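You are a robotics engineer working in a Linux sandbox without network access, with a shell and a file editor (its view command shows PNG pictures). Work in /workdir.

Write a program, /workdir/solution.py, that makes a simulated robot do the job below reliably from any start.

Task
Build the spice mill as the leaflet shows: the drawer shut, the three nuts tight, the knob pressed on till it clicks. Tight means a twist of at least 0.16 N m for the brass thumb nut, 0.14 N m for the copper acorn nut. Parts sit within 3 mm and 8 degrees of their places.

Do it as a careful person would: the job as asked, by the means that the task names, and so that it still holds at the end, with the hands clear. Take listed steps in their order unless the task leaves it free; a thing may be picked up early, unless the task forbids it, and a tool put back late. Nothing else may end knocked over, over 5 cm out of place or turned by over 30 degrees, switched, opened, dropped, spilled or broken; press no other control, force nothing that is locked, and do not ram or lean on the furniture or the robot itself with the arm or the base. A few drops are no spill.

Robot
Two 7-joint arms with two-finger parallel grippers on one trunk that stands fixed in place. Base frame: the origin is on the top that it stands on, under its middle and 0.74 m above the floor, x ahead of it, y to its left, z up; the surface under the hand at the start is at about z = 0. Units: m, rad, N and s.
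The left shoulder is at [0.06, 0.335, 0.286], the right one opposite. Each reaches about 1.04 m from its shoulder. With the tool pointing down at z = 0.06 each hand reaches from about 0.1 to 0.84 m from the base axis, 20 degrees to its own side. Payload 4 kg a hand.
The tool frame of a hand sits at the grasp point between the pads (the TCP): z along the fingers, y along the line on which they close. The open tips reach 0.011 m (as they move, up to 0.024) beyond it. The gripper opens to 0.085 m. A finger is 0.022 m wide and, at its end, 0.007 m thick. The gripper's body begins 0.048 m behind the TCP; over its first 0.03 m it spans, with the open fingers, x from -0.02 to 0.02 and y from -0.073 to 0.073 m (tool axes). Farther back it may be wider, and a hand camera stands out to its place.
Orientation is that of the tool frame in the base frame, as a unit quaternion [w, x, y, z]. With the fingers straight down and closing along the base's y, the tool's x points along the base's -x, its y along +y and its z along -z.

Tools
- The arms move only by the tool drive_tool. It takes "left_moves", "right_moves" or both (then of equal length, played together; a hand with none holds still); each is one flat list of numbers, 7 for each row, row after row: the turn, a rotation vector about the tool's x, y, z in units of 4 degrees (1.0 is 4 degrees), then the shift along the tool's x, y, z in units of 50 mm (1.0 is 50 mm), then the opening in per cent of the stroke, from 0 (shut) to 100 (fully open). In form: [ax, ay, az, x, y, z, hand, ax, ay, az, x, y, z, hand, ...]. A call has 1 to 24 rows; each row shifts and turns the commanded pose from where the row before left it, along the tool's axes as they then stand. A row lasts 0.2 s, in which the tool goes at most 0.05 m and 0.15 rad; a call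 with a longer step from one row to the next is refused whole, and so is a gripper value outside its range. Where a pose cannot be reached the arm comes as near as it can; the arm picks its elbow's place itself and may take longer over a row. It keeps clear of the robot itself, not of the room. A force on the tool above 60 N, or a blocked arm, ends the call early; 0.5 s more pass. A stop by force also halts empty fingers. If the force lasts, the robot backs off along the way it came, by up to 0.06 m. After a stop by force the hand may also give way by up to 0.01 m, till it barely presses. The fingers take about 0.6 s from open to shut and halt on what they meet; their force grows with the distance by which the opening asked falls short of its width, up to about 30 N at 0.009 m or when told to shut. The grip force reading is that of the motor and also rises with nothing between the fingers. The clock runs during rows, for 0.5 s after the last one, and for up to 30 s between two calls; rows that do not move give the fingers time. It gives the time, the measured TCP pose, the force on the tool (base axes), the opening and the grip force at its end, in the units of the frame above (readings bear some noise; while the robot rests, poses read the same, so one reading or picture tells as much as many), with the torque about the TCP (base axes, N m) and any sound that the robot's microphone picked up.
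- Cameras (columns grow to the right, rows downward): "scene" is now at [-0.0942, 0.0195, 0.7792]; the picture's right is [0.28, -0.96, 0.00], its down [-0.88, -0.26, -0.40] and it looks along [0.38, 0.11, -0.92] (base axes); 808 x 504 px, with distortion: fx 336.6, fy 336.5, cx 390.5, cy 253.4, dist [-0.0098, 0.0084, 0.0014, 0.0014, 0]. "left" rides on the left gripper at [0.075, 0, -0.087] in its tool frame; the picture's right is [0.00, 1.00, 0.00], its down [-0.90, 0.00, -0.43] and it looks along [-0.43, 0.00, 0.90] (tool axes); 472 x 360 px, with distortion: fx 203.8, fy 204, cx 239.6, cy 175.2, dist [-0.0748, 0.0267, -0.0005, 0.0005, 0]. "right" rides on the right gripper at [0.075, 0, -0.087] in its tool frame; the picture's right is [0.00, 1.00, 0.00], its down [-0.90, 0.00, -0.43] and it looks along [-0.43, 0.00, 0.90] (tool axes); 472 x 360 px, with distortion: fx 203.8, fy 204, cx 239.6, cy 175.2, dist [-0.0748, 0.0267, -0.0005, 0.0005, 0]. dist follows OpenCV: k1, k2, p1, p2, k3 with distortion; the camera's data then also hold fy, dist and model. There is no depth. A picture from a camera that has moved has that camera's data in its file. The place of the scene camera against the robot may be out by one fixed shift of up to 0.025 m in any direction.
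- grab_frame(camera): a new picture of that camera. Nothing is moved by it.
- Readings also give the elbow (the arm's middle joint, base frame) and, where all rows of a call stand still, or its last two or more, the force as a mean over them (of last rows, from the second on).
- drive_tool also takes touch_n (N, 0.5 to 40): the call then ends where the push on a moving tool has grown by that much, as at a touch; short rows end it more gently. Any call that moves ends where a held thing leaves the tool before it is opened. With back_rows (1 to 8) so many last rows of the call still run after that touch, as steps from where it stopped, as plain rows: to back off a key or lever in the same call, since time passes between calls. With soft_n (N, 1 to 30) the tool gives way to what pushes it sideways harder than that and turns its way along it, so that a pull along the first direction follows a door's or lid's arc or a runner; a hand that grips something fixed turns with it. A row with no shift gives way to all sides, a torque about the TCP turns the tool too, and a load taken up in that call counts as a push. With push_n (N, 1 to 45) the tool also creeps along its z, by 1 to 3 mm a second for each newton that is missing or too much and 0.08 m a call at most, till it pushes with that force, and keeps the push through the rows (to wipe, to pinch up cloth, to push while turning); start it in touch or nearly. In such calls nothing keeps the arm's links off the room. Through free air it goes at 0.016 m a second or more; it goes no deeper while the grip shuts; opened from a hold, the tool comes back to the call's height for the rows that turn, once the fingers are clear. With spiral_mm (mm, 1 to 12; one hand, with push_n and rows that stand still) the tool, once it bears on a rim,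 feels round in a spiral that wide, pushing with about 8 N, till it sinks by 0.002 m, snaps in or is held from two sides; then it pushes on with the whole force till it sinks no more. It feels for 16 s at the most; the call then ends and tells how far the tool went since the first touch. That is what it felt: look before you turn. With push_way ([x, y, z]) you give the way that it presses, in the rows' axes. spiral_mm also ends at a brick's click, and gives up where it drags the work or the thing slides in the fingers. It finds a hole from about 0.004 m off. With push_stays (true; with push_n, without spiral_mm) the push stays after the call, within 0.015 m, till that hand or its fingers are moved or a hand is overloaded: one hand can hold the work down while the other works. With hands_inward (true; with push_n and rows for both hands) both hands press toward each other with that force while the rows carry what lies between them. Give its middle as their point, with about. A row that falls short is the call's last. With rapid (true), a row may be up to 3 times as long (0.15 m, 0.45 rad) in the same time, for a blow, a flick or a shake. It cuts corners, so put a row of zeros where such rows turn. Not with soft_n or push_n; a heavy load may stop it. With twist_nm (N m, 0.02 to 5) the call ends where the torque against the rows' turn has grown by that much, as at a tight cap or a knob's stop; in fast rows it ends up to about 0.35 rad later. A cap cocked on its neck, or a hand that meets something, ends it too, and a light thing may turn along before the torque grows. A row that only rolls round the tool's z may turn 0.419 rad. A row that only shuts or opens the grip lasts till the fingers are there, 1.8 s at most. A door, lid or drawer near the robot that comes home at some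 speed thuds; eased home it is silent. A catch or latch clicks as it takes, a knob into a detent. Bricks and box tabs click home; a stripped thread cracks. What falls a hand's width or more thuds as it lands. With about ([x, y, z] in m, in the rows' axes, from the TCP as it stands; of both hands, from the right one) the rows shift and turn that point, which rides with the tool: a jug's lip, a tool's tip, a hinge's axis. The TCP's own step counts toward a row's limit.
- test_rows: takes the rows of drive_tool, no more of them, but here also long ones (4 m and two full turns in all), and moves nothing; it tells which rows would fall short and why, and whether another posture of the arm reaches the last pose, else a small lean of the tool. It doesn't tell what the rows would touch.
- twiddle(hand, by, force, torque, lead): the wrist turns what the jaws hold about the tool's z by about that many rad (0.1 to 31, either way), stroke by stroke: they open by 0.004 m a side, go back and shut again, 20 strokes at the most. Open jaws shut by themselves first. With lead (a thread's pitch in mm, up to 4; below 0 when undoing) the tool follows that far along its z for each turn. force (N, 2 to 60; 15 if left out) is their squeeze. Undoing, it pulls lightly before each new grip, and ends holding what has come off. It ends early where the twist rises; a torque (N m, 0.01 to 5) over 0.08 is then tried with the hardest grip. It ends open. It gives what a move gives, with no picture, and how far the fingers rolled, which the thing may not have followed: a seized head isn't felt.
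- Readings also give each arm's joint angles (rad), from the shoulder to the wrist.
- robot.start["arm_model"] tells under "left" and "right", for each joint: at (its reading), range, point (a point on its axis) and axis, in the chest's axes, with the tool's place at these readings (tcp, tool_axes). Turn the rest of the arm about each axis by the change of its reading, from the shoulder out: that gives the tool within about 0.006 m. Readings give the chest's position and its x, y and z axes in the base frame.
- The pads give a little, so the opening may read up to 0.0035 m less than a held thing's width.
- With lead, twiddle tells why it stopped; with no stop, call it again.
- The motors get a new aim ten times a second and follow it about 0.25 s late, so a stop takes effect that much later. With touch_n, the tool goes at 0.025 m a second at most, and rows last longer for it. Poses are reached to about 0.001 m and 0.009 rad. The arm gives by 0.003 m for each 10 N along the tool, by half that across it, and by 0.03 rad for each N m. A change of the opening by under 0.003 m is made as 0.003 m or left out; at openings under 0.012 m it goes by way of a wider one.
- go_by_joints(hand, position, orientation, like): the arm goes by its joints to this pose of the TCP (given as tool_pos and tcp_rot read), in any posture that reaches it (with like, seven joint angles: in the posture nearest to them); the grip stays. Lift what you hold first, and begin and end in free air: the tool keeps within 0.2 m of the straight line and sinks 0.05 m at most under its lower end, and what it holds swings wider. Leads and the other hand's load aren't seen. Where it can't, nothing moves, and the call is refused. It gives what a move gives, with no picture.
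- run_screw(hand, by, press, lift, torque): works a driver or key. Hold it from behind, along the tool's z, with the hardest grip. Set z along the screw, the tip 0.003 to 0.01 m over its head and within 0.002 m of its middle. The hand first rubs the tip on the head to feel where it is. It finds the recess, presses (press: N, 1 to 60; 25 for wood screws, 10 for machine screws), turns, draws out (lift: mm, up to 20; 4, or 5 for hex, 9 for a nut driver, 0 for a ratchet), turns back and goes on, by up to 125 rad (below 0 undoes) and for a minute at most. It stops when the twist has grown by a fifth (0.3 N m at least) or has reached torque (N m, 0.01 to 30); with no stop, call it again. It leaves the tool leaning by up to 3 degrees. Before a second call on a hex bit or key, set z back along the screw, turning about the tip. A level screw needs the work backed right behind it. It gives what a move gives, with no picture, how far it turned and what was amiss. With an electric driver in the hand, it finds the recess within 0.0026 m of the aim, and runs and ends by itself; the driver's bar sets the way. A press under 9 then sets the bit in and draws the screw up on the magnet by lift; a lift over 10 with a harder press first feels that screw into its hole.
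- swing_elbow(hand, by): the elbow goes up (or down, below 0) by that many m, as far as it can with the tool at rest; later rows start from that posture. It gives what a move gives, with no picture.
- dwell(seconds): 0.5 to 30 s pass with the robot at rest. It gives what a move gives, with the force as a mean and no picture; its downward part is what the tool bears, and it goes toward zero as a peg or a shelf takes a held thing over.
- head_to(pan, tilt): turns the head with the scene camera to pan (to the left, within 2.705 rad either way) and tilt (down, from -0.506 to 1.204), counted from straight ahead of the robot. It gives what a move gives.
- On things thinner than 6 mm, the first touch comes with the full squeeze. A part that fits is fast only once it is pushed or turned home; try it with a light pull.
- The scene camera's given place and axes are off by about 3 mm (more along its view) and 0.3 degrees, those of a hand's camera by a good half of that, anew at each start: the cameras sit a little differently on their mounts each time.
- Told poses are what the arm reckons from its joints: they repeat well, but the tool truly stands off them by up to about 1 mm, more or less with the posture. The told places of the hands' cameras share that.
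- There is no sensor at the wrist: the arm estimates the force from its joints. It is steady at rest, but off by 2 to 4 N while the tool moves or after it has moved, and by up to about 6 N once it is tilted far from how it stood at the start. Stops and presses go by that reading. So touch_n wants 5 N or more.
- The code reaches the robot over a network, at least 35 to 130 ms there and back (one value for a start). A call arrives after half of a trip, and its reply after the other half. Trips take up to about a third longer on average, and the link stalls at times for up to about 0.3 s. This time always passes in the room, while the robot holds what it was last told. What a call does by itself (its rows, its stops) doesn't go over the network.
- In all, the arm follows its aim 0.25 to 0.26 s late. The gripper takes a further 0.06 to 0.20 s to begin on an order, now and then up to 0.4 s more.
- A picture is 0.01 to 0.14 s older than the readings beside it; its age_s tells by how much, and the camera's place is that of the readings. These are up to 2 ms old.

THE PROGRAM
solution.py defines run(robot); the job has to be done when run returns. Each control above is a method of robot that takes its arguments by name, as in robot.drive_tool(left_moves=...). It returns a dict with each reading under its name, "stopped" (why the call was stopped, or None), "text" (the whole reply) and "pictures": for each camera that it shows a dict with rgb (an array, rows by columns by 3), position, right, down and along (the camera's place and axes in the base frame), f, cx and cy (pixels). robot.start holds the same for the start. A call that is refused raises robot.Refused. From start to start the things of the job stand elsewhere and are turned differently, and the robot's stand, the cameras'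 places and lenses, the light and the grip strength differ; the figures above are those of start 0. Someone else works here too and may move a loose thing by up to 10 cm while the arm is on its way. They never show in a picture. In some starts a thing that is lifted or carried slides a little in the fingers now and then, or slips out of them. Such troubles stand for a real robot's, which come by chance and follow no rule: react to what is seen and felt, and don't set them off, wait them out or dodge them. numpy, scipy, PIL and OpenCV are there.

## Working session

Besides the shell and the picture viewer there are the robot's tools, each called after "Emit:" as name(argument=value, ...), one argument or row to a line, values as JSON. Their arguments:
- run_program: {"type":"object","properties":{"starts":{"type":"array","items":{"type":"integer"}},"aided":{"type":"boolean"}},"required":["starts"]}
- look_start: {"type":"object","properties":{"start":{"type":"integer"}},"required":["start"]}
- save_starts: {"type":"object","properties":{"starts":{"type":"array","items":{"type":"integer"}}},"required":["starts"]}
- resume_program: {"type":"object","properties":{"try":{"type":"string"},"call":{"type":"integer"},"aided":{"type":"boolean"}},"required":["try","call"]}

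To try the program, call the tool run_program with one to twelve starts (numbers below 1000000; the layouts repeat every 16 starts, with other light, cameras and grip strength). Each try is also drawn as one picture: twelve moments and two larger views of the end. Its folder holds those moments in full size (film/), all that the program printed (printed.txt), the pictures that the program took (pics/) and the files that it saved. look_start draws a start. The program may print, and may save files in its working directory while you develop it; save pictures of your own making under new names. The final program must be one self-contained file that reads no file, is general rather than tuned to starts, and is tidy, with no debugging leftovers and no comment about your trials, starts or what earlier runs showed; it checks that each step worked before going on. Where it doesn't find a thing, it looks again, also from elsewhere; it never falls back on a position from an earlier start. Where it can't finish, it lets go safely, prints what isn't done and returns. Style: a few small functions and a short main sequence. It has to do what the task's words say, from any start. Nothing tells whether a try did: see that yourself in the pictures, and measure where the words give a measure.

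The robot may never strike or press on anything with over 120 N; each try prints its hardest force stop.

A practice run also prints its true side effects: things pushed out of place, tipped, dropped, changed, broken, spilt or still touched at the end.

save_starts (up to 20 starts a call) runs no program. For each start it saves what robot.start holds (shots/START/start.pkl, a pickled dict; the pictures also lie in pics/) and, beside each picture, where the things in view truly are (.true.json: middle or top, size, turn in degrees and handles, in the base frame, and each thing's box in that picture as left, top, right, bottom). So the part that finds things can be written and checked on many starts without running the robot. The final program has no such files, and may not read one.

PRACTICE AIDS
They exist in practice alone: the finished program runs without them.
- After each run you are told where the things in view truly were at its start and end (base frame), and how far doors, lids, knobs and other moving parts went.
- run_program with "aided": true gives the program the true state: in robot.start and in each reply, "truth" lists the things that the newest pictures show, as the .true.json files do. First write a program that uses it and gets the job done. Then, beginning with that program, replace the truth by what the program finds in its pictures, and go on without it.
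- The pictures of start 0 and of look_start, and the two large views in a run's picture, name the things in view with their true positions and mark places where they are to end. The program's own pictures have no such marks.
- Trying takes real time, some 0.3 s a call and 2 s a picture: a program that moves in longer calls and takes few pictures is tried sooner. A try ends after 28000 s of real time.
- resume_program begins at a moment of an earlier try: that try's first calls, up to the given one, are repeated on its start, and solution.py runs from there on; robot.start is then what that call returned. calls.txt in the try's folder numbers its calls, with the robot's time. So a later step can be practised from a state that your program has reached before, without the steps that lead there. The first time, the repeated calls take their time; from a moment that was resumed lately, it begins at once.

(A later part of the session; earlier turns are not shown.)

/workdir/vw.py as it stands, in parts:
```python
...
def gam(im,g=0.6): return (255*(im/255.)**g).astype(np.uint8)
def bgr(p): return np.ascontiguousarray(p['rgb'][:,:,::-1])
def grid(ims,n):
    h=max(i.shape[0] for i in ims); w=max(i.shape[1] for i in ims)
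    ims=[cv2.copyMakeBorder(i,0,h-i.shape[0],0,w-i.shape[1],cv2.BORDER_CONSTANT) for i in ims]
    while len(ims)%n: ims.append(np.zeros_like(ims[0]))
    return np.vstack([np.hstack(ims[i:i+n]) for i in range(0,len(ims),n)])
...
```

View /workdir/v/a.png

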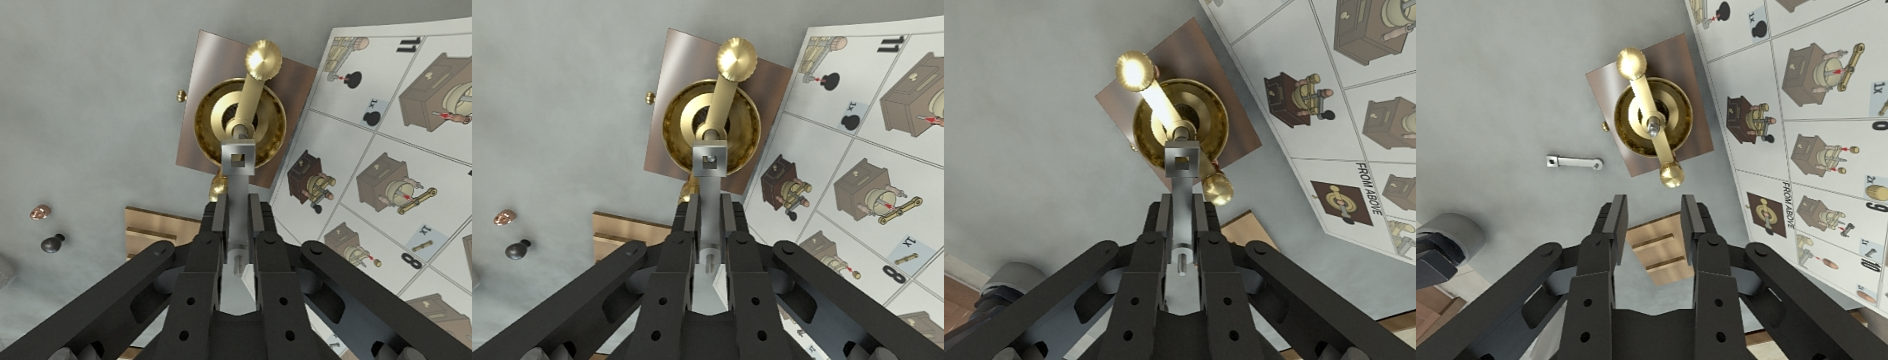

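```bash
cd /workdir && ls && cat devlib.py
```

```text
devlib.py
e1.py
e2.py
e3.py
e4.py
e5.py
e6.py
e7.py
kin.pkl
lastpics.py
m1.py
m2.py
pics
runs
shots
solution.py
start0
tab.py
v
vw.py
## Geometry (mm; about truth centres)
box: base plate 132x113x8, body ~117x97, top plate ~127x107 z 62..72, hole d40, bearing disc d25 z~55 w/ funnel d10->5.5, studs d6 at x=+-50 top z127; opening 58 wide z 8..43 in -y face; brass label above it
drawer: body 56 wide y -33..+56, h~32; front plate 68 wide y -39..-33 h39; knob d14 to y=-56 at z~20
spindle (s along axis from centre): pin -56..-49 d5, cone -49..-26 d30->9, shaft d9 to 41.5, square 7 to 50.5, thread d6 to 56. lying: axis dir = truth yaw+-90
bridge 120x20x8, bar 13.5 wide, holes d7.5 at +-50, d12 middle; on board rails z18..26. crank: hub 18sq (hole 7.5sq) at -36, pin d5.5 top z24 at +36 (boss d18), arm 12 wide
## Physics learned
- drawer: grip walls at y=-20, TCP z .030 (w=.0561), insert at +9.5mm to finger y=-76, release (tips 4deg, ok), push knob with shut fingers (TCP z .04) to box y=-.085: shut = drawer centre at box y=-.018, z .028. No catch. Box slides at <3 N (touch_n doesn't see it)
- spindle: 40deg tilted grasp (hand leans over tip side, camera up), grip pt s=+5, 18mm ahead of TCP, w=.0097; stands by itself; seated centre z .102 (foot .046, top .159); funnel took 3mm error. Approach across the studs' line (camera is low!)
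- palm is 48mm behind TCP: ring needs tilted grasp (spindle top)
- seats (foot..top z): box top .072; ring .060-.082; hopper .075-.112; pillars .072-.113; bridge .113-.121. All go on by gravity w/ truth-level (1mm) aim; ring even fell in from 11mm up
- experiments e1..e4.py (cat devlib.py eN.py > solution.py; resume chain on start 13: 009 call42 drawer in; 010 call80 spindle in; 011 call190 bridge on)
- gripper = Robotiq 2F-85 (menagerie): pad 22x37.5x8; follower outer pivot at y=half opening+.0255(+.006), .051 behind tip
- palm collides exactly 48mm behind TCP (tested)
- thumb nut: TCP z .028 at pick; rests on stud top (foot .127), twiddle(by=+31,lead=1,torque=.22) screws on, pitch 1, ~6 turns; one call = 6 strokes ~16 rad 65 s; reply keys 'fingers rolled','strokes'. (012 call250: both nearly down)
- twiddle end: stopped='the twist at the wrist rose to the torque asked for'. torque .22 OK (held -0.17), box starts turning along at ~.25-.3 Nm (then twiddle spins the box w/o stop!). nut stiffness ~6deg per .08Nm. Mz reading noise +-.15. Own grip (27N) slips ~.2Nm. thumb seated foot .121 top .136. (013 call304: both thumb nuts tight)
import numpy as np, cv2, pickle, time
from scipy.spatial.transform import Rotation as Rot
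np.set_printoptions(precision=4, suppress=True, linewidth=160)
CAM_P=np.array([0.075,0,-0.087]); a_=np.radians(25.5)
CAM_R=np.array([[0,1,0],[-np.cos(a_),0,-np.sin(a_)],[-np.sin(a_),0,np.cos(a_)]]).T
def quat2R(q): return Rot.from_quat([q[1],q[2],q[3],q[0]]).as_matrix()
def R2quat(R):
    q=Rot.from_matrix(R).as_quat(); return [q[3],q[0],q[1],q[2]]
def rz(a): return Rot.from_rotvec([0,0,a]).as_matrix()
def ry(a): return Rot.from_rotvec([0,a,0]).as_matrix()
def rx(a): return Rot.from_rotvec([a,0,0]).as_matrix()
DOWN=np.diag([-1.,1,-1])
class Bot:
    def __init__(s,robot):
        s.r=robot; s.last=robot.start; s.open={'left':100,'right':100}; s.pics=[]
        s.cmd={h:s.pose(h) for h in s.open}; s.kin={h:Kin(robot.start,h) for h in s.open} 
        for h in s.open: s.open[h]=100 if s.last[h+'_opening']>0.084 else (0 if s.last[h+'_grasp_force']>10 else s.last[h+'_opening']/0.0853*100)
    def pose(s,h): return np.array(s.last[h+'_tool_pos']),quat2R(s.last[h+'_tcp_rot'])
    def call(s,name,**k):
        s.last=getattr(s.r,name)(**k); return s.last
    def rows(s,h,way,step=0.048,turn=0.14):
        p,R=s.cmd[h]; rows=[]
        for P,Q in way:
            P=np.array(P,float); Q=R if Q is None else Q
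            rv=Rot.from_matrix(R.T@Q).as_rotvec()
            n=max(1,int(np.ceil(max(np.linalg.norm(P-p)/step,np.linalg.norm(rv)/turn))))
            d=(P-p)/n; dR=Rot.from_rotvec(rv/n).as_matrix()
            for i in range(n):
                rows.append(list(rv/n/np.radians(4))+list(R.T@d/0.05)+[s.open[h]]); R=R@dR
            p=P
        return rows
    def play(s,h,rows,**k):
        for i in range(0,len(rows),24):
            r=s.call('drive_tool',**{h+'_moves':[float(x) for row in rows[i:i+24] for x in row]},**k)
            if r['stopped']:
                print('STOP',r['stopped'][:110]); s.cmd[h]=s.pose(h); break
            p,R=s.cmd[h]
            for row in rows[i:i+24]:
                p=p+R@np.array(row[3:6])*0.05; R=R@Rot.from_rotvec(np.array(row[:3])*np.radians(4)).as_matrix()
            s.cmd[h]=(p,R)
            if any(x in k for x in('push_n','soft_n')) or np.linalg.norm(p-s.pose(h)[0])>0.008: s.cmd[h]=s.pose(h)
        return r
    def posture(s,h,P,R):
        k=s.kin[h]; sg=1 if h=='left' else -1; W=np.array(P)-R[:,2]*0.31
        az=np.arctan2(W[1]-sg*0.33,W[0]-0.06); best=None
        for q5 in(0,1.2,-1.2):
          for q7 in(-2,0,2):
            q=k.ik(np.array(P),R,[-sg*az,0.5,0,1.5,q5,1.1,q7])
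            if q is None: continue
            q=(q+np.pi)%(2*np.pi)-np.pi
            if (q<k.rng[:,0]).any() or (q>k.rng[:,1]).any(): continue
            c=abs(q[2])+0.2*abs(q[4])
            if best is None or c<best[0]: best=(c,q)
        return None if best is None else best[1]
    def jump(s,h,P,R):
        q=s.posture(h,P,R); kw={} if q is None else dict(like=[float(x) for x in q])
        r=s.call('go_by_joints',hand=h,position=[float(x) for x in P],orientation=R2quat(R),**kw); s.cmd[h]=(np.array(P,float),R)
        if r['stopped']: print('JSTOP',r['stopped']); s.info(h); s.cmd[h]=s.pose(h)
        return r
    def up(s,h,z): 
        p,R=s.cmd[h]; return s.go(h,[p[0],p[1],z],R)
    def fine(s,h,P,R=None,tol=0.0004,n=6):
        P=np.array(P,float); s.go(h,P,R,step=0.02)
        for i in range(n):
            e=P-s.pose(h)[0]
            if np.linalg.norm(e[:2])<tol: break
            s.go(h,s.cmd[h][0]+e*0.7)
        return (s.pose(h)[0]-P)*1000
    def info(s,h,tag=''):
        r=s.last; print(tag,'t',r['time'],'p',r[h+'_tool_pos'],'F',r[h+'_ft_force'],'M',r[h+'_torque'],'w',r[h+'_opening'],r[h+'_grasp_force'],{k:v for k,v in r.items() if 'sound' in k} or '')
    def truth(s,cam='scene'):
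        T={}
        for t in s.r.grab_frame(camera=cam)['truth']: T.setdefault(t['name'].split()[-1] if 'nut' not in t['name'] else t['name'].split()[1],[]).append(t)
        return T
    def rest(s,h):
        sg=1 if h=='left' else -1
        s.up(h,max(0.3,s.cmd[h][0][2])); s.jump(h,[0.33,sg*0.45,0.35],rz(np.pi)@DOWN)
    def go(s,h,P,Q=None,step=0.048,turn=0.14,**k): return s.play(h,s.rows(h,[(P,Q)],step,turn),**k)
    def grip(s,h,o,n=1):
        s.open[h]=o; return s.play(h,[[0]*6+[o]]*n)
    def pic(s,c,tag=''):
        r=s.r.grab_frame(camera=c); p=dict(r['pictures'][c]); p['tag']=tag; p['cam']=c
        p['read']={k:v for k,v in r.items() if k not in('pictures','text')}
        s.pics.append(p); return p
    def save(s,name='pics.pkl'): pickle.dump(s.pics,open(name,'wb'))
def tool_for_cam(c,look,yaw):
    """camera at c looking at look; picture's down leans along yaw"""
    z=np.array(look,float)-c; z/=np.linalg.norm(z)
    x=np.array([-np.sin(yaw),np.cos(yaw),0]); x-=z*(x@z); x/=np.linalg.norm(x)
    C=np.array([x,np.cross(z,x),z]).T
    R=C@CAM_R.T
    return c-R@CAM_P,R

class Kin:
    def __init__(s,start,h):
        m=start.get('arm_model',ARM)[h]; s.at=np.array(m['at']); s.rng=np.array(m['range'])
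        c=np.array(start['chest position'])
        s.pt=np.array(m['point'])+c; s.ax=np.array(m['axis']); s.ax/=np.linalg.norm(s.ax,axis=1)[:,None]
        s.tcp=np.array(m['tcp'])+c; s.R0=Rot.from_matrix(np.array(m['tool_axes']).T).as_matrix(); s.h=h
    def fk(s,q):
        R=np.eye(3); t=np.zeros(3); P=[];A=[]
        for i in range(7):
            P.append(R@s.pt[i]+t); A.append(R@s.ax[i])
            Ri=cv2.Rodrigues(s.ax[i]*(q[i]-s.at[i]))[0]
            t=t+R@(s.pt[i]-Ri@s.pt[i]); R=R@Ri
        return R@s.tcp+t,R@s.R0,np.array(P),np.array(A)
    def ik(s,p,R,q,it=60):
        q=np.array(q,float)
        for k in range(it):
            p1,R1,P,A=s.fk(q)
            e=np.r_[p-p1,0.3*cv2.Rodrigues(R@R1.T)[0].ravel()]
            if np.abs(e).max()<1e-4: return q
            J=np.vstack([np.cross(A,p1-P).T,0.3*A.T])
            d=J.T@np.linalg.solve(J@J.T+1e-4*np.eye(6),e); q+=d/max(1,np.abs(d).max()/0.4)
        return None

ARM={'left': {'at': [-0.0185, 0.33598, 0.71017, 1.39731, -0.21782, 1.48737, -2.42234], 'range': [[-3.05433, 3.05433], [-2.19911, 2.19911], [-3.05433, 3.05433], [0.03491, 2.53073], [-3.05433, 3.05433], [-2.04204, 2.04204], [-3.05433, 3.05433]], 'point': [[0.06, 0.33, -0.1283], [0.0599, 0.3354, 0.0], [0.1291, 0.343, 0.1987], [0.2025, 0.3396, 0.3959], [0.3628, 0.4716, 0.3772], [0.4424, 0.5409, 0.3684], [0.4425, 0.5408, 0.2009]], 'axis': [[0.0, 0.0, -1.0], [-0.0185, 0.9998, 0.0], [0.3296, 0.0061, 0.9441], [-0.6295, 0.7467, 0.2149], [0.75, 0.6562, -0.0833], [-0.6585, 0.7526, -0.0003], [0.0002, -0.0002, -1.0]], 'slides': [False, False, False, False, False, False, False], 'tcp': [0.4426, 0.5407, 0.0589], 'tool_axes': [[-1.0, 0.0004, -0.0002], [0.0004, 1.0, -0.0002], [0.0002, -0.0002, -1.0]]}, 'right': {'at': [0.83252, 0.39252, 0.00367, 1.3652, -0.00209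, 1.3837, 2.31169], 'range': [[-3.05433, 3.05433], [-2.19911, 2.19911], [-3.05433, 3.05433], [0.03491, 2.53073], [-3.05433, 3.05433], [-2.04204, 2.04204], [-3.05433, 3.05433]], 'point': [[0.06, -0.33, -0.1283], [0.064, -0.3336, 0.0], [0.1228, -0.2784, 0.1944], [0.1723, -0.2146, 0.3888], [0.306, -0.0593, 0.35], [0.3761, 0.0176, 0.3304], [0.376, 0.0178, 0.1629]], 'axis': [[0.0, 0.0, 1.0], [-0.7397, 0.673, 0.0], [-0.2574, -0.2829, -0.924], [-0.7374, 0.6754, -0.0014], [-0.6638, -0.7244, 0.1859], [-0.7372, 0.6757, 0.0007], [0.0004, -0.0006, 1.0]], 'slides': [False, False, False, False, False, False, False], 'tcp': [0.3759, 0.0179, 0.0209], 'tool_axes': [[-1.0, 0.0011, 0.0004], [0.0011, 1.0, 0.0006], [-0.0004, 0.0006, -1.0]]}}

def tprint(T,*names):
    for n in names:
        for t in T.get(n,[]): print('   T',n,t['centre'],t['yaw'],t['tilt'],t['foot_top_z'],{k:v for k,v in t.items() if k not in('name','centre','size','yaw','tilt','foot_top_z','box')} or '')
def frame(z,x):
    z=np.array(z,float); z/=np.linalg.norm(z); x=np.array(x,float); x-=z*(x@z); x/=np.linalg.norm(x); return np.array([x,np.cross(z,x),z]).T
Z=np.array([0,0,1.])
def boxpose(b):
    T=b.truth(); return np.array(T['box'][0]['centre'])*[1,1,0],rz(np.radians(T['box'][0]['yaw']))
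def pick(b,h,t,gz,R,ahead=0.018,pre=100,dx=0):
    c=np.array(t['centre'])*[1,1,0]; c[2]=t['foot_top_z'][0]; p=c+[0,0,gz]-R[:,2]*ahead+R[:,0]*dx
    b.grip(h,pre); b.jump(h,p*[1,1,0]+[0,0,0.22],R); b.fine(h,p,R); b.grip(h,0); b.info(h,t['name']); rel=b.pose(h)[1].T@(c-b.pose(h)[0]); rel[1]=0
    b.up(h,0.24); return rel
def put(b,h,name,rel,X,R,z0,z1,pre=100,release=True):
    p=X*[1,1,0]-R@rel
    b.jump(h,p+[0,0,0.2],R); print(b.fine(h,p+[0,0,z0],R)); b.pic(h,name); tprint(b.truth(h),name)
    b.go(h,b.cmd[h][0]+[0,0,z1-z0],step=0.002,touch_n=6); b.info(h,'down'); b.pic(h,name); print('foot',(b.pose(h)[0]+R@rel)[2]); tprint(b.truth(h),name)
    if release: b.grip(h,pre); b.up(h,0.22); b.pic(h,name); tprint(b.truth(h),name,'box','spindle')
def extra(r): return [l for l in r['text'].split('\n') if not l.startswith(('left_','right_','chest','head','time'))],r['stopped']
def twid(b,h,name,**k):
    r=b.call('twiddle',hand=h,**k); print(extra(r)); b.info(h); tprint(b.truth(h),name,'box','spindle')
    b.cmd[h]=b.pose(h); b.open[h]=r[h+'_opening']/0.000853; return r
```

```bash
cd /workdir && cat e7.py; cat vw.py; cat lastpics.py; cat tab.py; ls runs
```

```text
def run(robot):
    b=Bot(robot); h='right'; T=b.truth(); B,Rb=boxpose(b)
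    t=T['crank'][0]; R=rz(np.radians(t['yaw']))@DOWN
    rel=pick(b,h,t,0.004,R,0.0215,50)+[0.036,0,0]
    for k,dy in enumerate([30,15,8,0]):
        T=b.truth(); sy=T['spindle'][0]['yaw']; S=np.array(T['spindle'][0]['centre'])*[1,1,0]
        R=rz(np.radians(sy+dy))@DOWN; p=S-R@rel
        b.jump(h,p+[0,0,0.2],R) if k==0 else None
        print(dy,b.fine(h,p+[0,0,0.163],R)); b.pic(h,'crank')
        b.go(h,b.cmd[h][0]-[0,0,0.023],step=0.002,touch_n=6); b.info(h,'down'); print('foot',(b.pose(h)[0]+R@rel)[2]); tprint(b.truth(h),'crank','spindle'); b.pic(h,'crank')
        if dy:
            r=b.play(h,[[0,0,0.75,0,0,0,0]]*int(dy/3+4),push_n=5,about=[float(x) for x in rel]); b.info(h,'turned'); tprint(b.truth(h),'crank','spindle'); b.up(h,0.19)
    r=b.play(h,[[0,0,-0.5,0,0,0,0]]*7,about=[float(x) for x in rel]); b.cmd[h]=b.pose(h); tprint(b.truth(h),'crank','spindle','box')
    b.grip(h,40); b.up(h,0.22); b.pic(h); tprint(b.truth(h),'crank','spindle','box'); b.rest(h); b.save()
import cv2,numpy as np,pickle
def gam(im,g=0.6): return (255*(im/255.)**g).astype(np.uint8)
def bgr(p): return np.ascontiguousarray(p['rgb'][:,:,::-1])
def grid(ims,n):
    h=max(i.shape[0] for i in ims); w=max(i.shape[1] for i in ims)
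    ims=[cv2.copyMakeBorder(i,0,h-i.shape[0],0,w-i.shape[1],cv2.BORDER_CONSTANT) for i in ims]
    while len(ims)%n: ims.append(np.zeros_like(ims[0]))
    return np.vstack([np.hstack(ims[i:i+n]) for i in range(0,len(ims),n)])
def up(im,f): return cv2.resize(im,None,fx=f,fy=f,interpolation=cv2.INTER_CUBIC)
def proj(p,X):
    X=np.atleast_2d(X)-p['position']; z=X@p['along']; x=X@p['right']/z; y=X@p['down']/z
    k1,k2,p1,p2,_=p['dist']; r=x*x+y*y; s=1+k1*r+k2*r*r
    return np.stack([p['f']*(x*s+2*p1*x*y+p2*(r+2*x*x))+p['cx'],p['fy']*(y*s+p1*(r+2*y*y)+2*p2*x*y)+p['cy']],-1)
def rect(p,o,u,v,w,h,px=0.0002,interp=cv2.INTER_CUBIC):
    """picture resampled on plane o+u*a+v*b ; a right, b up"""
    a=np.arange(-w/2,w/2,px); b=-np.arange(-h/2,h/2,px)
    A,B=np.meshgrid(a,b); X=np.array(o)+A[...,None]*np.array(u)+B[...,None]*np.array(v)
    q=proj(p,X.reshape(-1,3)).reshape(A.shape+(2,)).astype(np.float32)
    return cv2.remap(bgr(p),q[...,0],q[...,1],interp)
def ticks(im,w,h,px,step=0.005):
    im=im.copy(); H,W=im.shape[:2]
    for a in np.arange(-int(w/2/step),int(w/2/step)+1)*step:
        for b in np.arange(-int(h/2/step),int(h/2/step)+1)*step:
            x=int(round((a+w/2)/px)); y=int(round((h/2-b)/px))
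            big=abs(a/0.01-round(a/0.01))<1e-3 and abs(b/0.01-round(b/0.01))<1e-3
            cv2.circle(im,(x,y),2 if big else 1,(0,0,255) if abs(a)<1e-6 or abs(b)<1e-6 else (255,255,0),-1)
    return im
import sys,glob
from vw import *
d=sorted(glob.glob('runs/*'))[-1]
P=pickle.load(open(d+'/pics.pkl','rb'))
if len(sys.argv)>1: P=[P[int(i)] for i in sys.argv[1:]]
cv2.imwrite('v/a.png',grid([gam(bgr(p),0.75) for p in P],min(4,len(P))))
import json,pickle,glob
from collections import defaultdict
D=defaultdict(list)
for s in range(16):
    seen={}
    for c in ['scene','left','right']:
        for t in json.load(open(f'shots/{s}/pics/000_{c}.true.json'))['things']:
            seen[(t['name'],tuple(t['centre']))]=(t,c) if (t['name'],tuple(t['centre'])) not in seen else seen[(t['name'],tuple(t['centre']))]
    for (n,_),(t,c) in seen.items(): D[n].append((s,t,c))
    d=pickle.load(open(f'shots/{s}/start.pkl','rb'))
    print(s,d['left_tool_pos'],d['right_tool_pos'],d['head pan, tilt'],d['chest position'],d['pictures']['scene']['position'],d['pictures']['scene']['f'],d['pictures']['left']['f'],d['pictures']['left']['rgb'].shape,d['pictures']['scene']['rgb'].shape)
for n,l in D.items():
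    print(n)
    for s,t,c in l: print('  ',s,t['centre'],t['size'],t['yaw'],t['tilt'],t['foot_top_z'],c if c!='scene' else '',{k:v for k,v in t.items() if k not in('name','centre','size','yaw','tilt','foot_top_z','box')} or '')
002_start1
003_start0
004_start2
005_start0
006_start2
007_start2
008_start13
009_start13
010_start13
011_start13
012_start13
013_start13
014_start13
015_start13
```

View /workdir/start0/pics/000_scene.png

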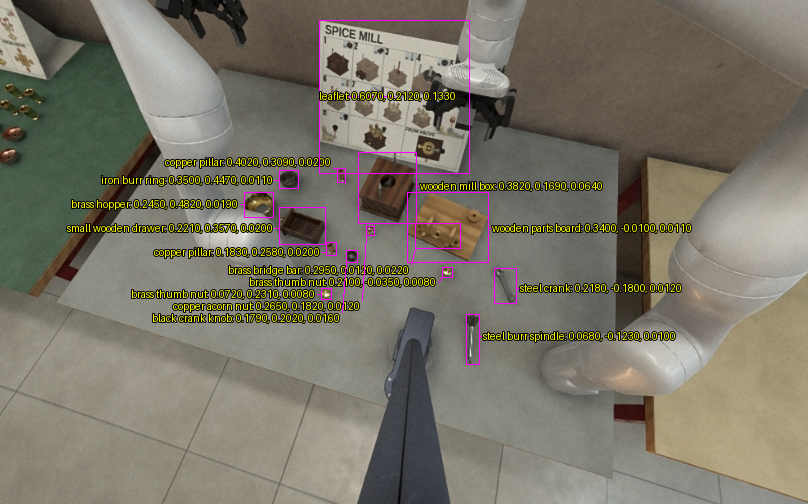

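```bash
cd /workdir && ls v runs/015_start13 runs/013_start13 && cat runs/015_start13/printed.txt | head -80; cat e5.py e6.py; cat shots/0/pics/000_scene.true.json | head -c 3000
```

```text
runs/013_start13:
calls.txt
film
film.png
pics
pics.pkl
printed.txt
solution.py

runs/015_start13:
calls.txt
film
film.png
pics
pics.pkl
printed.txt
solution.py

v:
a.png
b.png
m0.png
m1.png
m2.png
m3.png
steel crank t 707.4 p [0.563, -0.2421, 0.0261] F [-0.9, -0.1, -0.3] M [0.09, -0.07, -0.03] w 0.0121 26.6 
30 [-0.1205 -0.0891 -1.1001]
STOP stopped in row 11 (right hand): the force on the tool changed by as much as was asked; the commanded pose now 
down t 725.1 p [0.4619, 0.0661, 0.1759] F [-0.9, 1.1, 0.5] M [0.15, -0.1, 0.03] w 0.0121 27.1 
foot 0.149799853493783
   T crank [0.462, 0.063, 0.162] -73.0 3 [0.148, 0.176] 
   T spindle [0.451, 0.1, 0.102] -102.0 1 [0.046, 0.159] 
turned t 728.8 p [0.4364, 0.0682, 0.1665] F [-0.4, 3.1, 2.4] M [0.22, -0.32, 0.11] w 0.0121 26.6 
   T crank [0.435, 0.065, 0.153] -115.0 3 [0.138, 0.167] 
   T spindle [0.451, 0.099, 0.102] -112.0 1 [0.046, 0.159] 
15 [-0.9516 -0.1635 -0.2001]
STOP stopped in row 12 (right hand): the force on the tool changed by as much as was asked; the commanded pose now 
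down t 738.0 p [0.4447, 0.0644, 0.1743] F [-0.6, 1.0, -1.1] M [0.05, -0.03, 0.0] w 0.0121 26.4 
foot 0.148199853493783
   T crank [0.444, 0.061, 0.16] -100.0 3 [0.146, 0.175] 
   T spindle [0.451, 0.098, 0.102] -114.0 1 [0.046, 0.159] 
turned t 740.5 p [0.4294, 0.0713, 0.167] F [0.2, 1.1, -0.7] M [0.54, -0.49, 0.04] w 0.0121 26.9 
   T crank [0.428, 0.068, 0.153] -127.0 3 [0.138, 0.167] 
   T spindle [0.45, 0.098, 0.102] -124.0 1 [0.046, 0.159] 
8 [-0.2929 -0.0882 -0.3001]
STOP stopped in row 6 (right hand): the force on the tool changed by as much as was asked; the commanded pose now l
down t 745.0 p [0.4358, 0.0652, 0.182] F [-2.2, 1.0, 0.8] M [-0.05, -0.35, 0.12] w 0.0121 26.8 
foot 0.155899853493783
   T crank [0.434, 0.062, 0.168] -115.0 3 [0.153, 0.183] 
   T spindle [0.451, 0.098, 0.102] -123.0 0 [0.046, 0.159] 
turned t 746.9 p [0.4264, 0.0724, 0.1739] F [0.6, 1.3, 1.6] M [0.31, -0.28, -0.04] w 0.0121 27.0 
   T crank [0.424, 0.07, 0.16] -133.0 3 [0.146, 0.175] 
   T spindle [0.45, 0.097, 0.102] -123.0 1 [0.046, 0.159] 
0 [-0.0022 -0.322  -0.3001]
STOP stopped in row 7 (right hand): the force on the tool changed by as much as was asked; the commanded pose now l
down t 751.4 p [0.4316, 0.0679, 0.1818] F [0.0, 0.9, 0.1] M [-0.09, 0.03, 0.12] w 0.0121 26.8 
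foot 0.15569985349378299
   T crank [0.43, 0.065, 0.168] -123.0 3 [0.153, 0.182] 
   T spindle [0.451, 0.098, 0.102] -123.0 0 [0.046, 0.159] 
   T crank [0.438, 0.061, 0.168] -109.0 3 [0.154, 0.183] 
   T spindle [0.451, 0.098, 0.102] -123.0 0 [0.046, 0.159] 
   T box [0.45, 0.098, 0.064] -89.0 0 [0.0, 0.127] 
   T crank [0.304, 0.06, 0.012] -23.0 0 [0.0, 0.024] 
   T spindle [0.451, 0.098, 0.102] -123.0 0 [0.046, 0.159] 
   T box [0.45, 0.098, 0.064] -89.0 0 [0.0, 0.127] 
def run(robot):
    b=Bot(robot); T=b.truth(); h='right'
    for sx in(-1,1):
        B,Rb=boxpose(b); R=rz(np.pi)@DOWN; p=B+Rb@[sx*0.05,0,0.149]
        b.grip(h,40); b.jump(h,p+[0,0,0.08],R); b.fine(h,p)
        twid(b,h,'thumb',by=31,lead=1.0,torque=0.22)
        b.up(h,0.23); b.jump(h,p+[0,0,0.08],R); B,Rb=boxpose(b); b.fine(h,B+Rb@[sx*0.05,0,0.149]); b.grip(h,0); b.info(h,'grip')
        for i in range(4):
            r=b.play(h,[[0,0,0.5,0,0,0,0]]*2+[[0]*7]*2); b.info(h,'turn'); tprint(b.truth(h),'thumb','box')
        b.grip(h,40); b.up(h,0.23)
    b.save()
def run(robot):
    b=Bot(robot); h='right'
    B,Rb=boxpose(b); R=rz(np.pi)@DOWN; p=B+Rb@[0.05,0,0.149]
    b.grip(h,40); b.jump(h,p+[0,0,0.08],R); b.fine(h,p)
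    for by,tq in[(-1,0.17),(3,0.22),(3,0.3),(3,0.4),(3,0.6),(3,1.0),(-1,0.2),(-1,0.3),(-1,0.6)]:
        r=b.call('twiddle',hand=h,by=by,lead=np.sign(by)*1.0,torque=tq); T=b.truth(h); print(by,tq,extra(r)[0],[(t['yaw']) for t in T['thumb']],T['box'][0]['centre'],T['box'][0]['yaw'],r['time'])
{"time_s": 0.0, "things": [{"name": "wooden mill box", "centre": [0.382, 0.169, 0.064], "size": [0.132, 0.113, 0.127], "yaw": 175.0, "tilt": 0, "foot_top_z": [0.0, 0.127], "box": [358, 152, 416, 223]}, {"name": "small wooden drawer", "centre": [0.221, 0.357, 0.02], "size": [0.068, 0.112, 0.039], "yaw": 176.0, "tilt": 0, "foot_top_z": [0.0, 0.039], "box": [279, 207, 325, 244]}, {"name": "steel burr spindle", "centre": [0.068, -0.123, 0.01], "size": [0.03, 0.03, 0.112], "yaw": 100.0, "tilt": 97, "foot_top_z": [-0.013, 0.033], "box": [466, 314, 479, 364]}, {"name": "iron burr ring", "centre": [0.35, 0.447, 0.011], "size": [0.048, 0.048, 0.022], "yaw": -83.0, "tilt": 0, "foot_top_z": [0.0, 0.022], "box": [279, 170, 298, 188]}, {"name": "brass hopper", "centre": [0.245, 0.482, 0.019], "size": [0.071, 0.071, 0.037], "yaw": 17.0, "tilt": 0, "foot_top_z": [0.0, 0.037], "box": [244, 192, 273, 217]}, {"name": "brass bridge bar", "centre": [0.295, 0.012, 0.022], "size": [0.12, 0.02, 0.008], "yaw": -101.0, "tilt": 0, "foot_top_z": [0.018, 0.026], "box": [415, 223, 460, 248]}, {"name": "copper pillar", "centre": [0.183, 0.258, 0.02], "size": [0.016, 0.016, 0.041], "yaw": -112.0, "tilt": 0, "foot_top_z": [0.0, 0.041], "box": [326, 242, 336, 255]}, {"name": "copper pillar", "centre": [0.402, 0.309, 0.02], "size": [0.016, 0.016, 0.041], "yaw": -139.0, "tilt": 0, "foot_top_z": [0.0, 0.041], "box": [337, 168, 345, 182]}, {"name": "steel crank", "centre": [0.218, -0.18, 0.012], "size": [0.09, 0.018, 0.024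], "yaw": -147.0, "tilt": 0, "foot_top_z": [0.0, 0.024], "box": [494, 268, 516, 303]}, {"name": "brass thumb nut", "centre": [0.072, 0.231, 0.008], "size": [0.023, 0.023, 0.015], "yaw": 101.0, "tilt": 0, "foot_top_z": [0.0, 0.015], "box": [321, 288, 331, 299]}, {"name": "brass thumb nut", "centre": [0.21, -0.035, 0.008], "size": [0.023, 0.023, 0.015], "yaw": -53.0, "tilt": 0, "foot_top_z": [0.0, 0.015], "box": [442, 267, 452, 277]}, {"name": "copper acorn nut", "centre": [0.265, 0.182, 0.012], "size": [0.021, 0.021, 0.024], "yaw": 17.0, "tilt": 0, "foot_top_z": [0.0, 0.024], "box": [366, 226, 374, 235]}, {"name": "black crank knob", "centre": [0.179, 0.202, 0.016], "size": [0.029, 0.029, 0.031], "yaw": -153.0, "tilt": 0, "foot_top_z": [0.0, 0.031], "box": [346, 250, 357, 262]}, {"name": "wooden parts board", "centre": [0.34, -0.01, 0.011], "size": [0.17, 0.14, 0.022], "yaw": -101.0, "tilt": 0, "foot_top_z": [0.0, 0.022], "box": [407, 192, 488, 262]}, {"name": "leaflet", "centre": [0.607, 0.212, 0.133], "size": [0.42, 0.193, 0.265], "yaw": -89.0, "tilt": 0, "foot_top_z": [0.0, 0.265], "box": [319, 20, 469, 173]}]}
```

```bash
cd /workdir && python -c "
from vw import *
import glob
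for d in sorted(glob.glob('runs/*/pics.pkl')):
    P=pickle.load(open(d,'rb')); print(d,len(P),[(p['cam'][0],p['tag']) for p in P])
P=pickle.load(open('runs/015_start13/pics.pkl','rb'))
cv2.imwrite('v/a.png',grid([gam(bgr(p),0.75) for p in P[:6]],3))
"
```

```text
runs/003_start0/pics.pkl 12 [('l', 'leaf'), ('l', 'leaf'), ('l', 'leaf'), ('l', 'leaf'), ('l', 'leaf'), ('l', 'leaf'), ('l', 'leaf'), ('l', 'leaf'), ('l', 'leaf'), ('l', 'leaf'), ('l', 'leaf'), ('l', 'leaf')]
runs/004_start2/pics.pkl 24 [('l', 'box'), ('l', 'box'), ('l', 'box'), ('l', 'box'), ('l', 'small wooden drawer'), ('l', 'small wooden drawer'), ('l', 'brass hopper'), ('l', 'brass hopper'), ('l', 'iron burr ring'), ('l', 'iron burr ring'), ('l', 'copper pillar'), ('l', 'copper pillar'), ('l', 'steel burr spindle'), ('l', 'steel burr spindle'), ('r', 'brass bridge bar'), ('r', 'brass bridge bar'), ('r', 'steel crank'), ('r', 'steel crank'), ('r', 'brass thumb nut'), ('r', 'brass thumb nut'), ('r', 'copper acorn nut'), ('r', 'copper acorn nut'), ('r', 'black crank knob'), ('r', 'black crank knob')]
runs/005_start0/pics.pkl 4 [('r', 'grip'), ('r', 'grip'), ('r', 'grip'), ('r', 'grip')]
runs/007_start2/pics.pkl 12 [('l', 'hopper held'), ('r', 'hopper side'), ('r', 'hopper under'), ('l', 'ring held'), ('r', 'ring side'), ('r', 'ring under'), ('l', 'pillar held'), ('r', 'pillar side'), ('r', 'pillar under'), ('r', 'thumb held'), ('l', 'thumb side'), ('l', 'thumb under')]
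runs/008_start13/pics.pkl 24 [('l', 'hopper held'), ('r', 'hopper side'), ('r', 'hopper under'), ('l', 'ring held'), ('r', 'ring side'), ('r', 'ring under'), ('l', 'pillar held'), ('r', 'pillar side'), ('r', 'pillar under'), ('l', 'acorn held'), ('r', 'acorn side'), ('r', 'acorn under'), ('l', 'knob held'), ('r', 'knob side'), ('r', 'knob under'), ('r', 'thumb held'), ('l', 'thumb side'), ('l', 'thumb under'), ('r', 'crank held'), ('l', 'crank side'), ('l', 'crank under'), ('r', 'bar held'), ('l', 'bar side'), ('l', 'bar under')]
runs/009_start13/pics.pkl 2 [('l', 'dr'), ('l', 'dr')]
runs/010_start13/pics.pkl 8 [('r', 'sp'), ('r', 'sp'), ('r', 'sp'), ('r', 'sp'), ('r', 'sp'), ('r', 'sp'), ('l', 'top'), ('l', 'top')]
runs/011_start13/pics.pkl 15 [('l', 'ring'), ('l', 'ring'), ('l', 'ring'), ('l', 'hopper'), ('l', 'hopper'), ('l', 'hopper'), ('l', 'pillar'), ('l', 'pillar'), ('l', 'pillar'), ('l', 'pillar'), ('l', 'pillar'), ('l', 'pillar'), ('r', 'bar'), ('r', 'bar'), ('r', 'bar')]
runs/012_start13/pics.pkl 6 [('l', 'thumb'), ('l', 'thumb'), ('l', 'nut'), ('r', 'thumb'), ('r', 'thumb'), ('r', 'nut')]
runs/013_start13/pics.pkl 0 []
runs/015_start13/pics.pkl 9 [('r', 'crank'), ('r', 'crank'), ('r', 'crank'), ('r', 'crank'), ('r', 'crank'), ('r', 'crank'), ('r', 'crank'), ('r', 'crank'), ('r', '')]
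```

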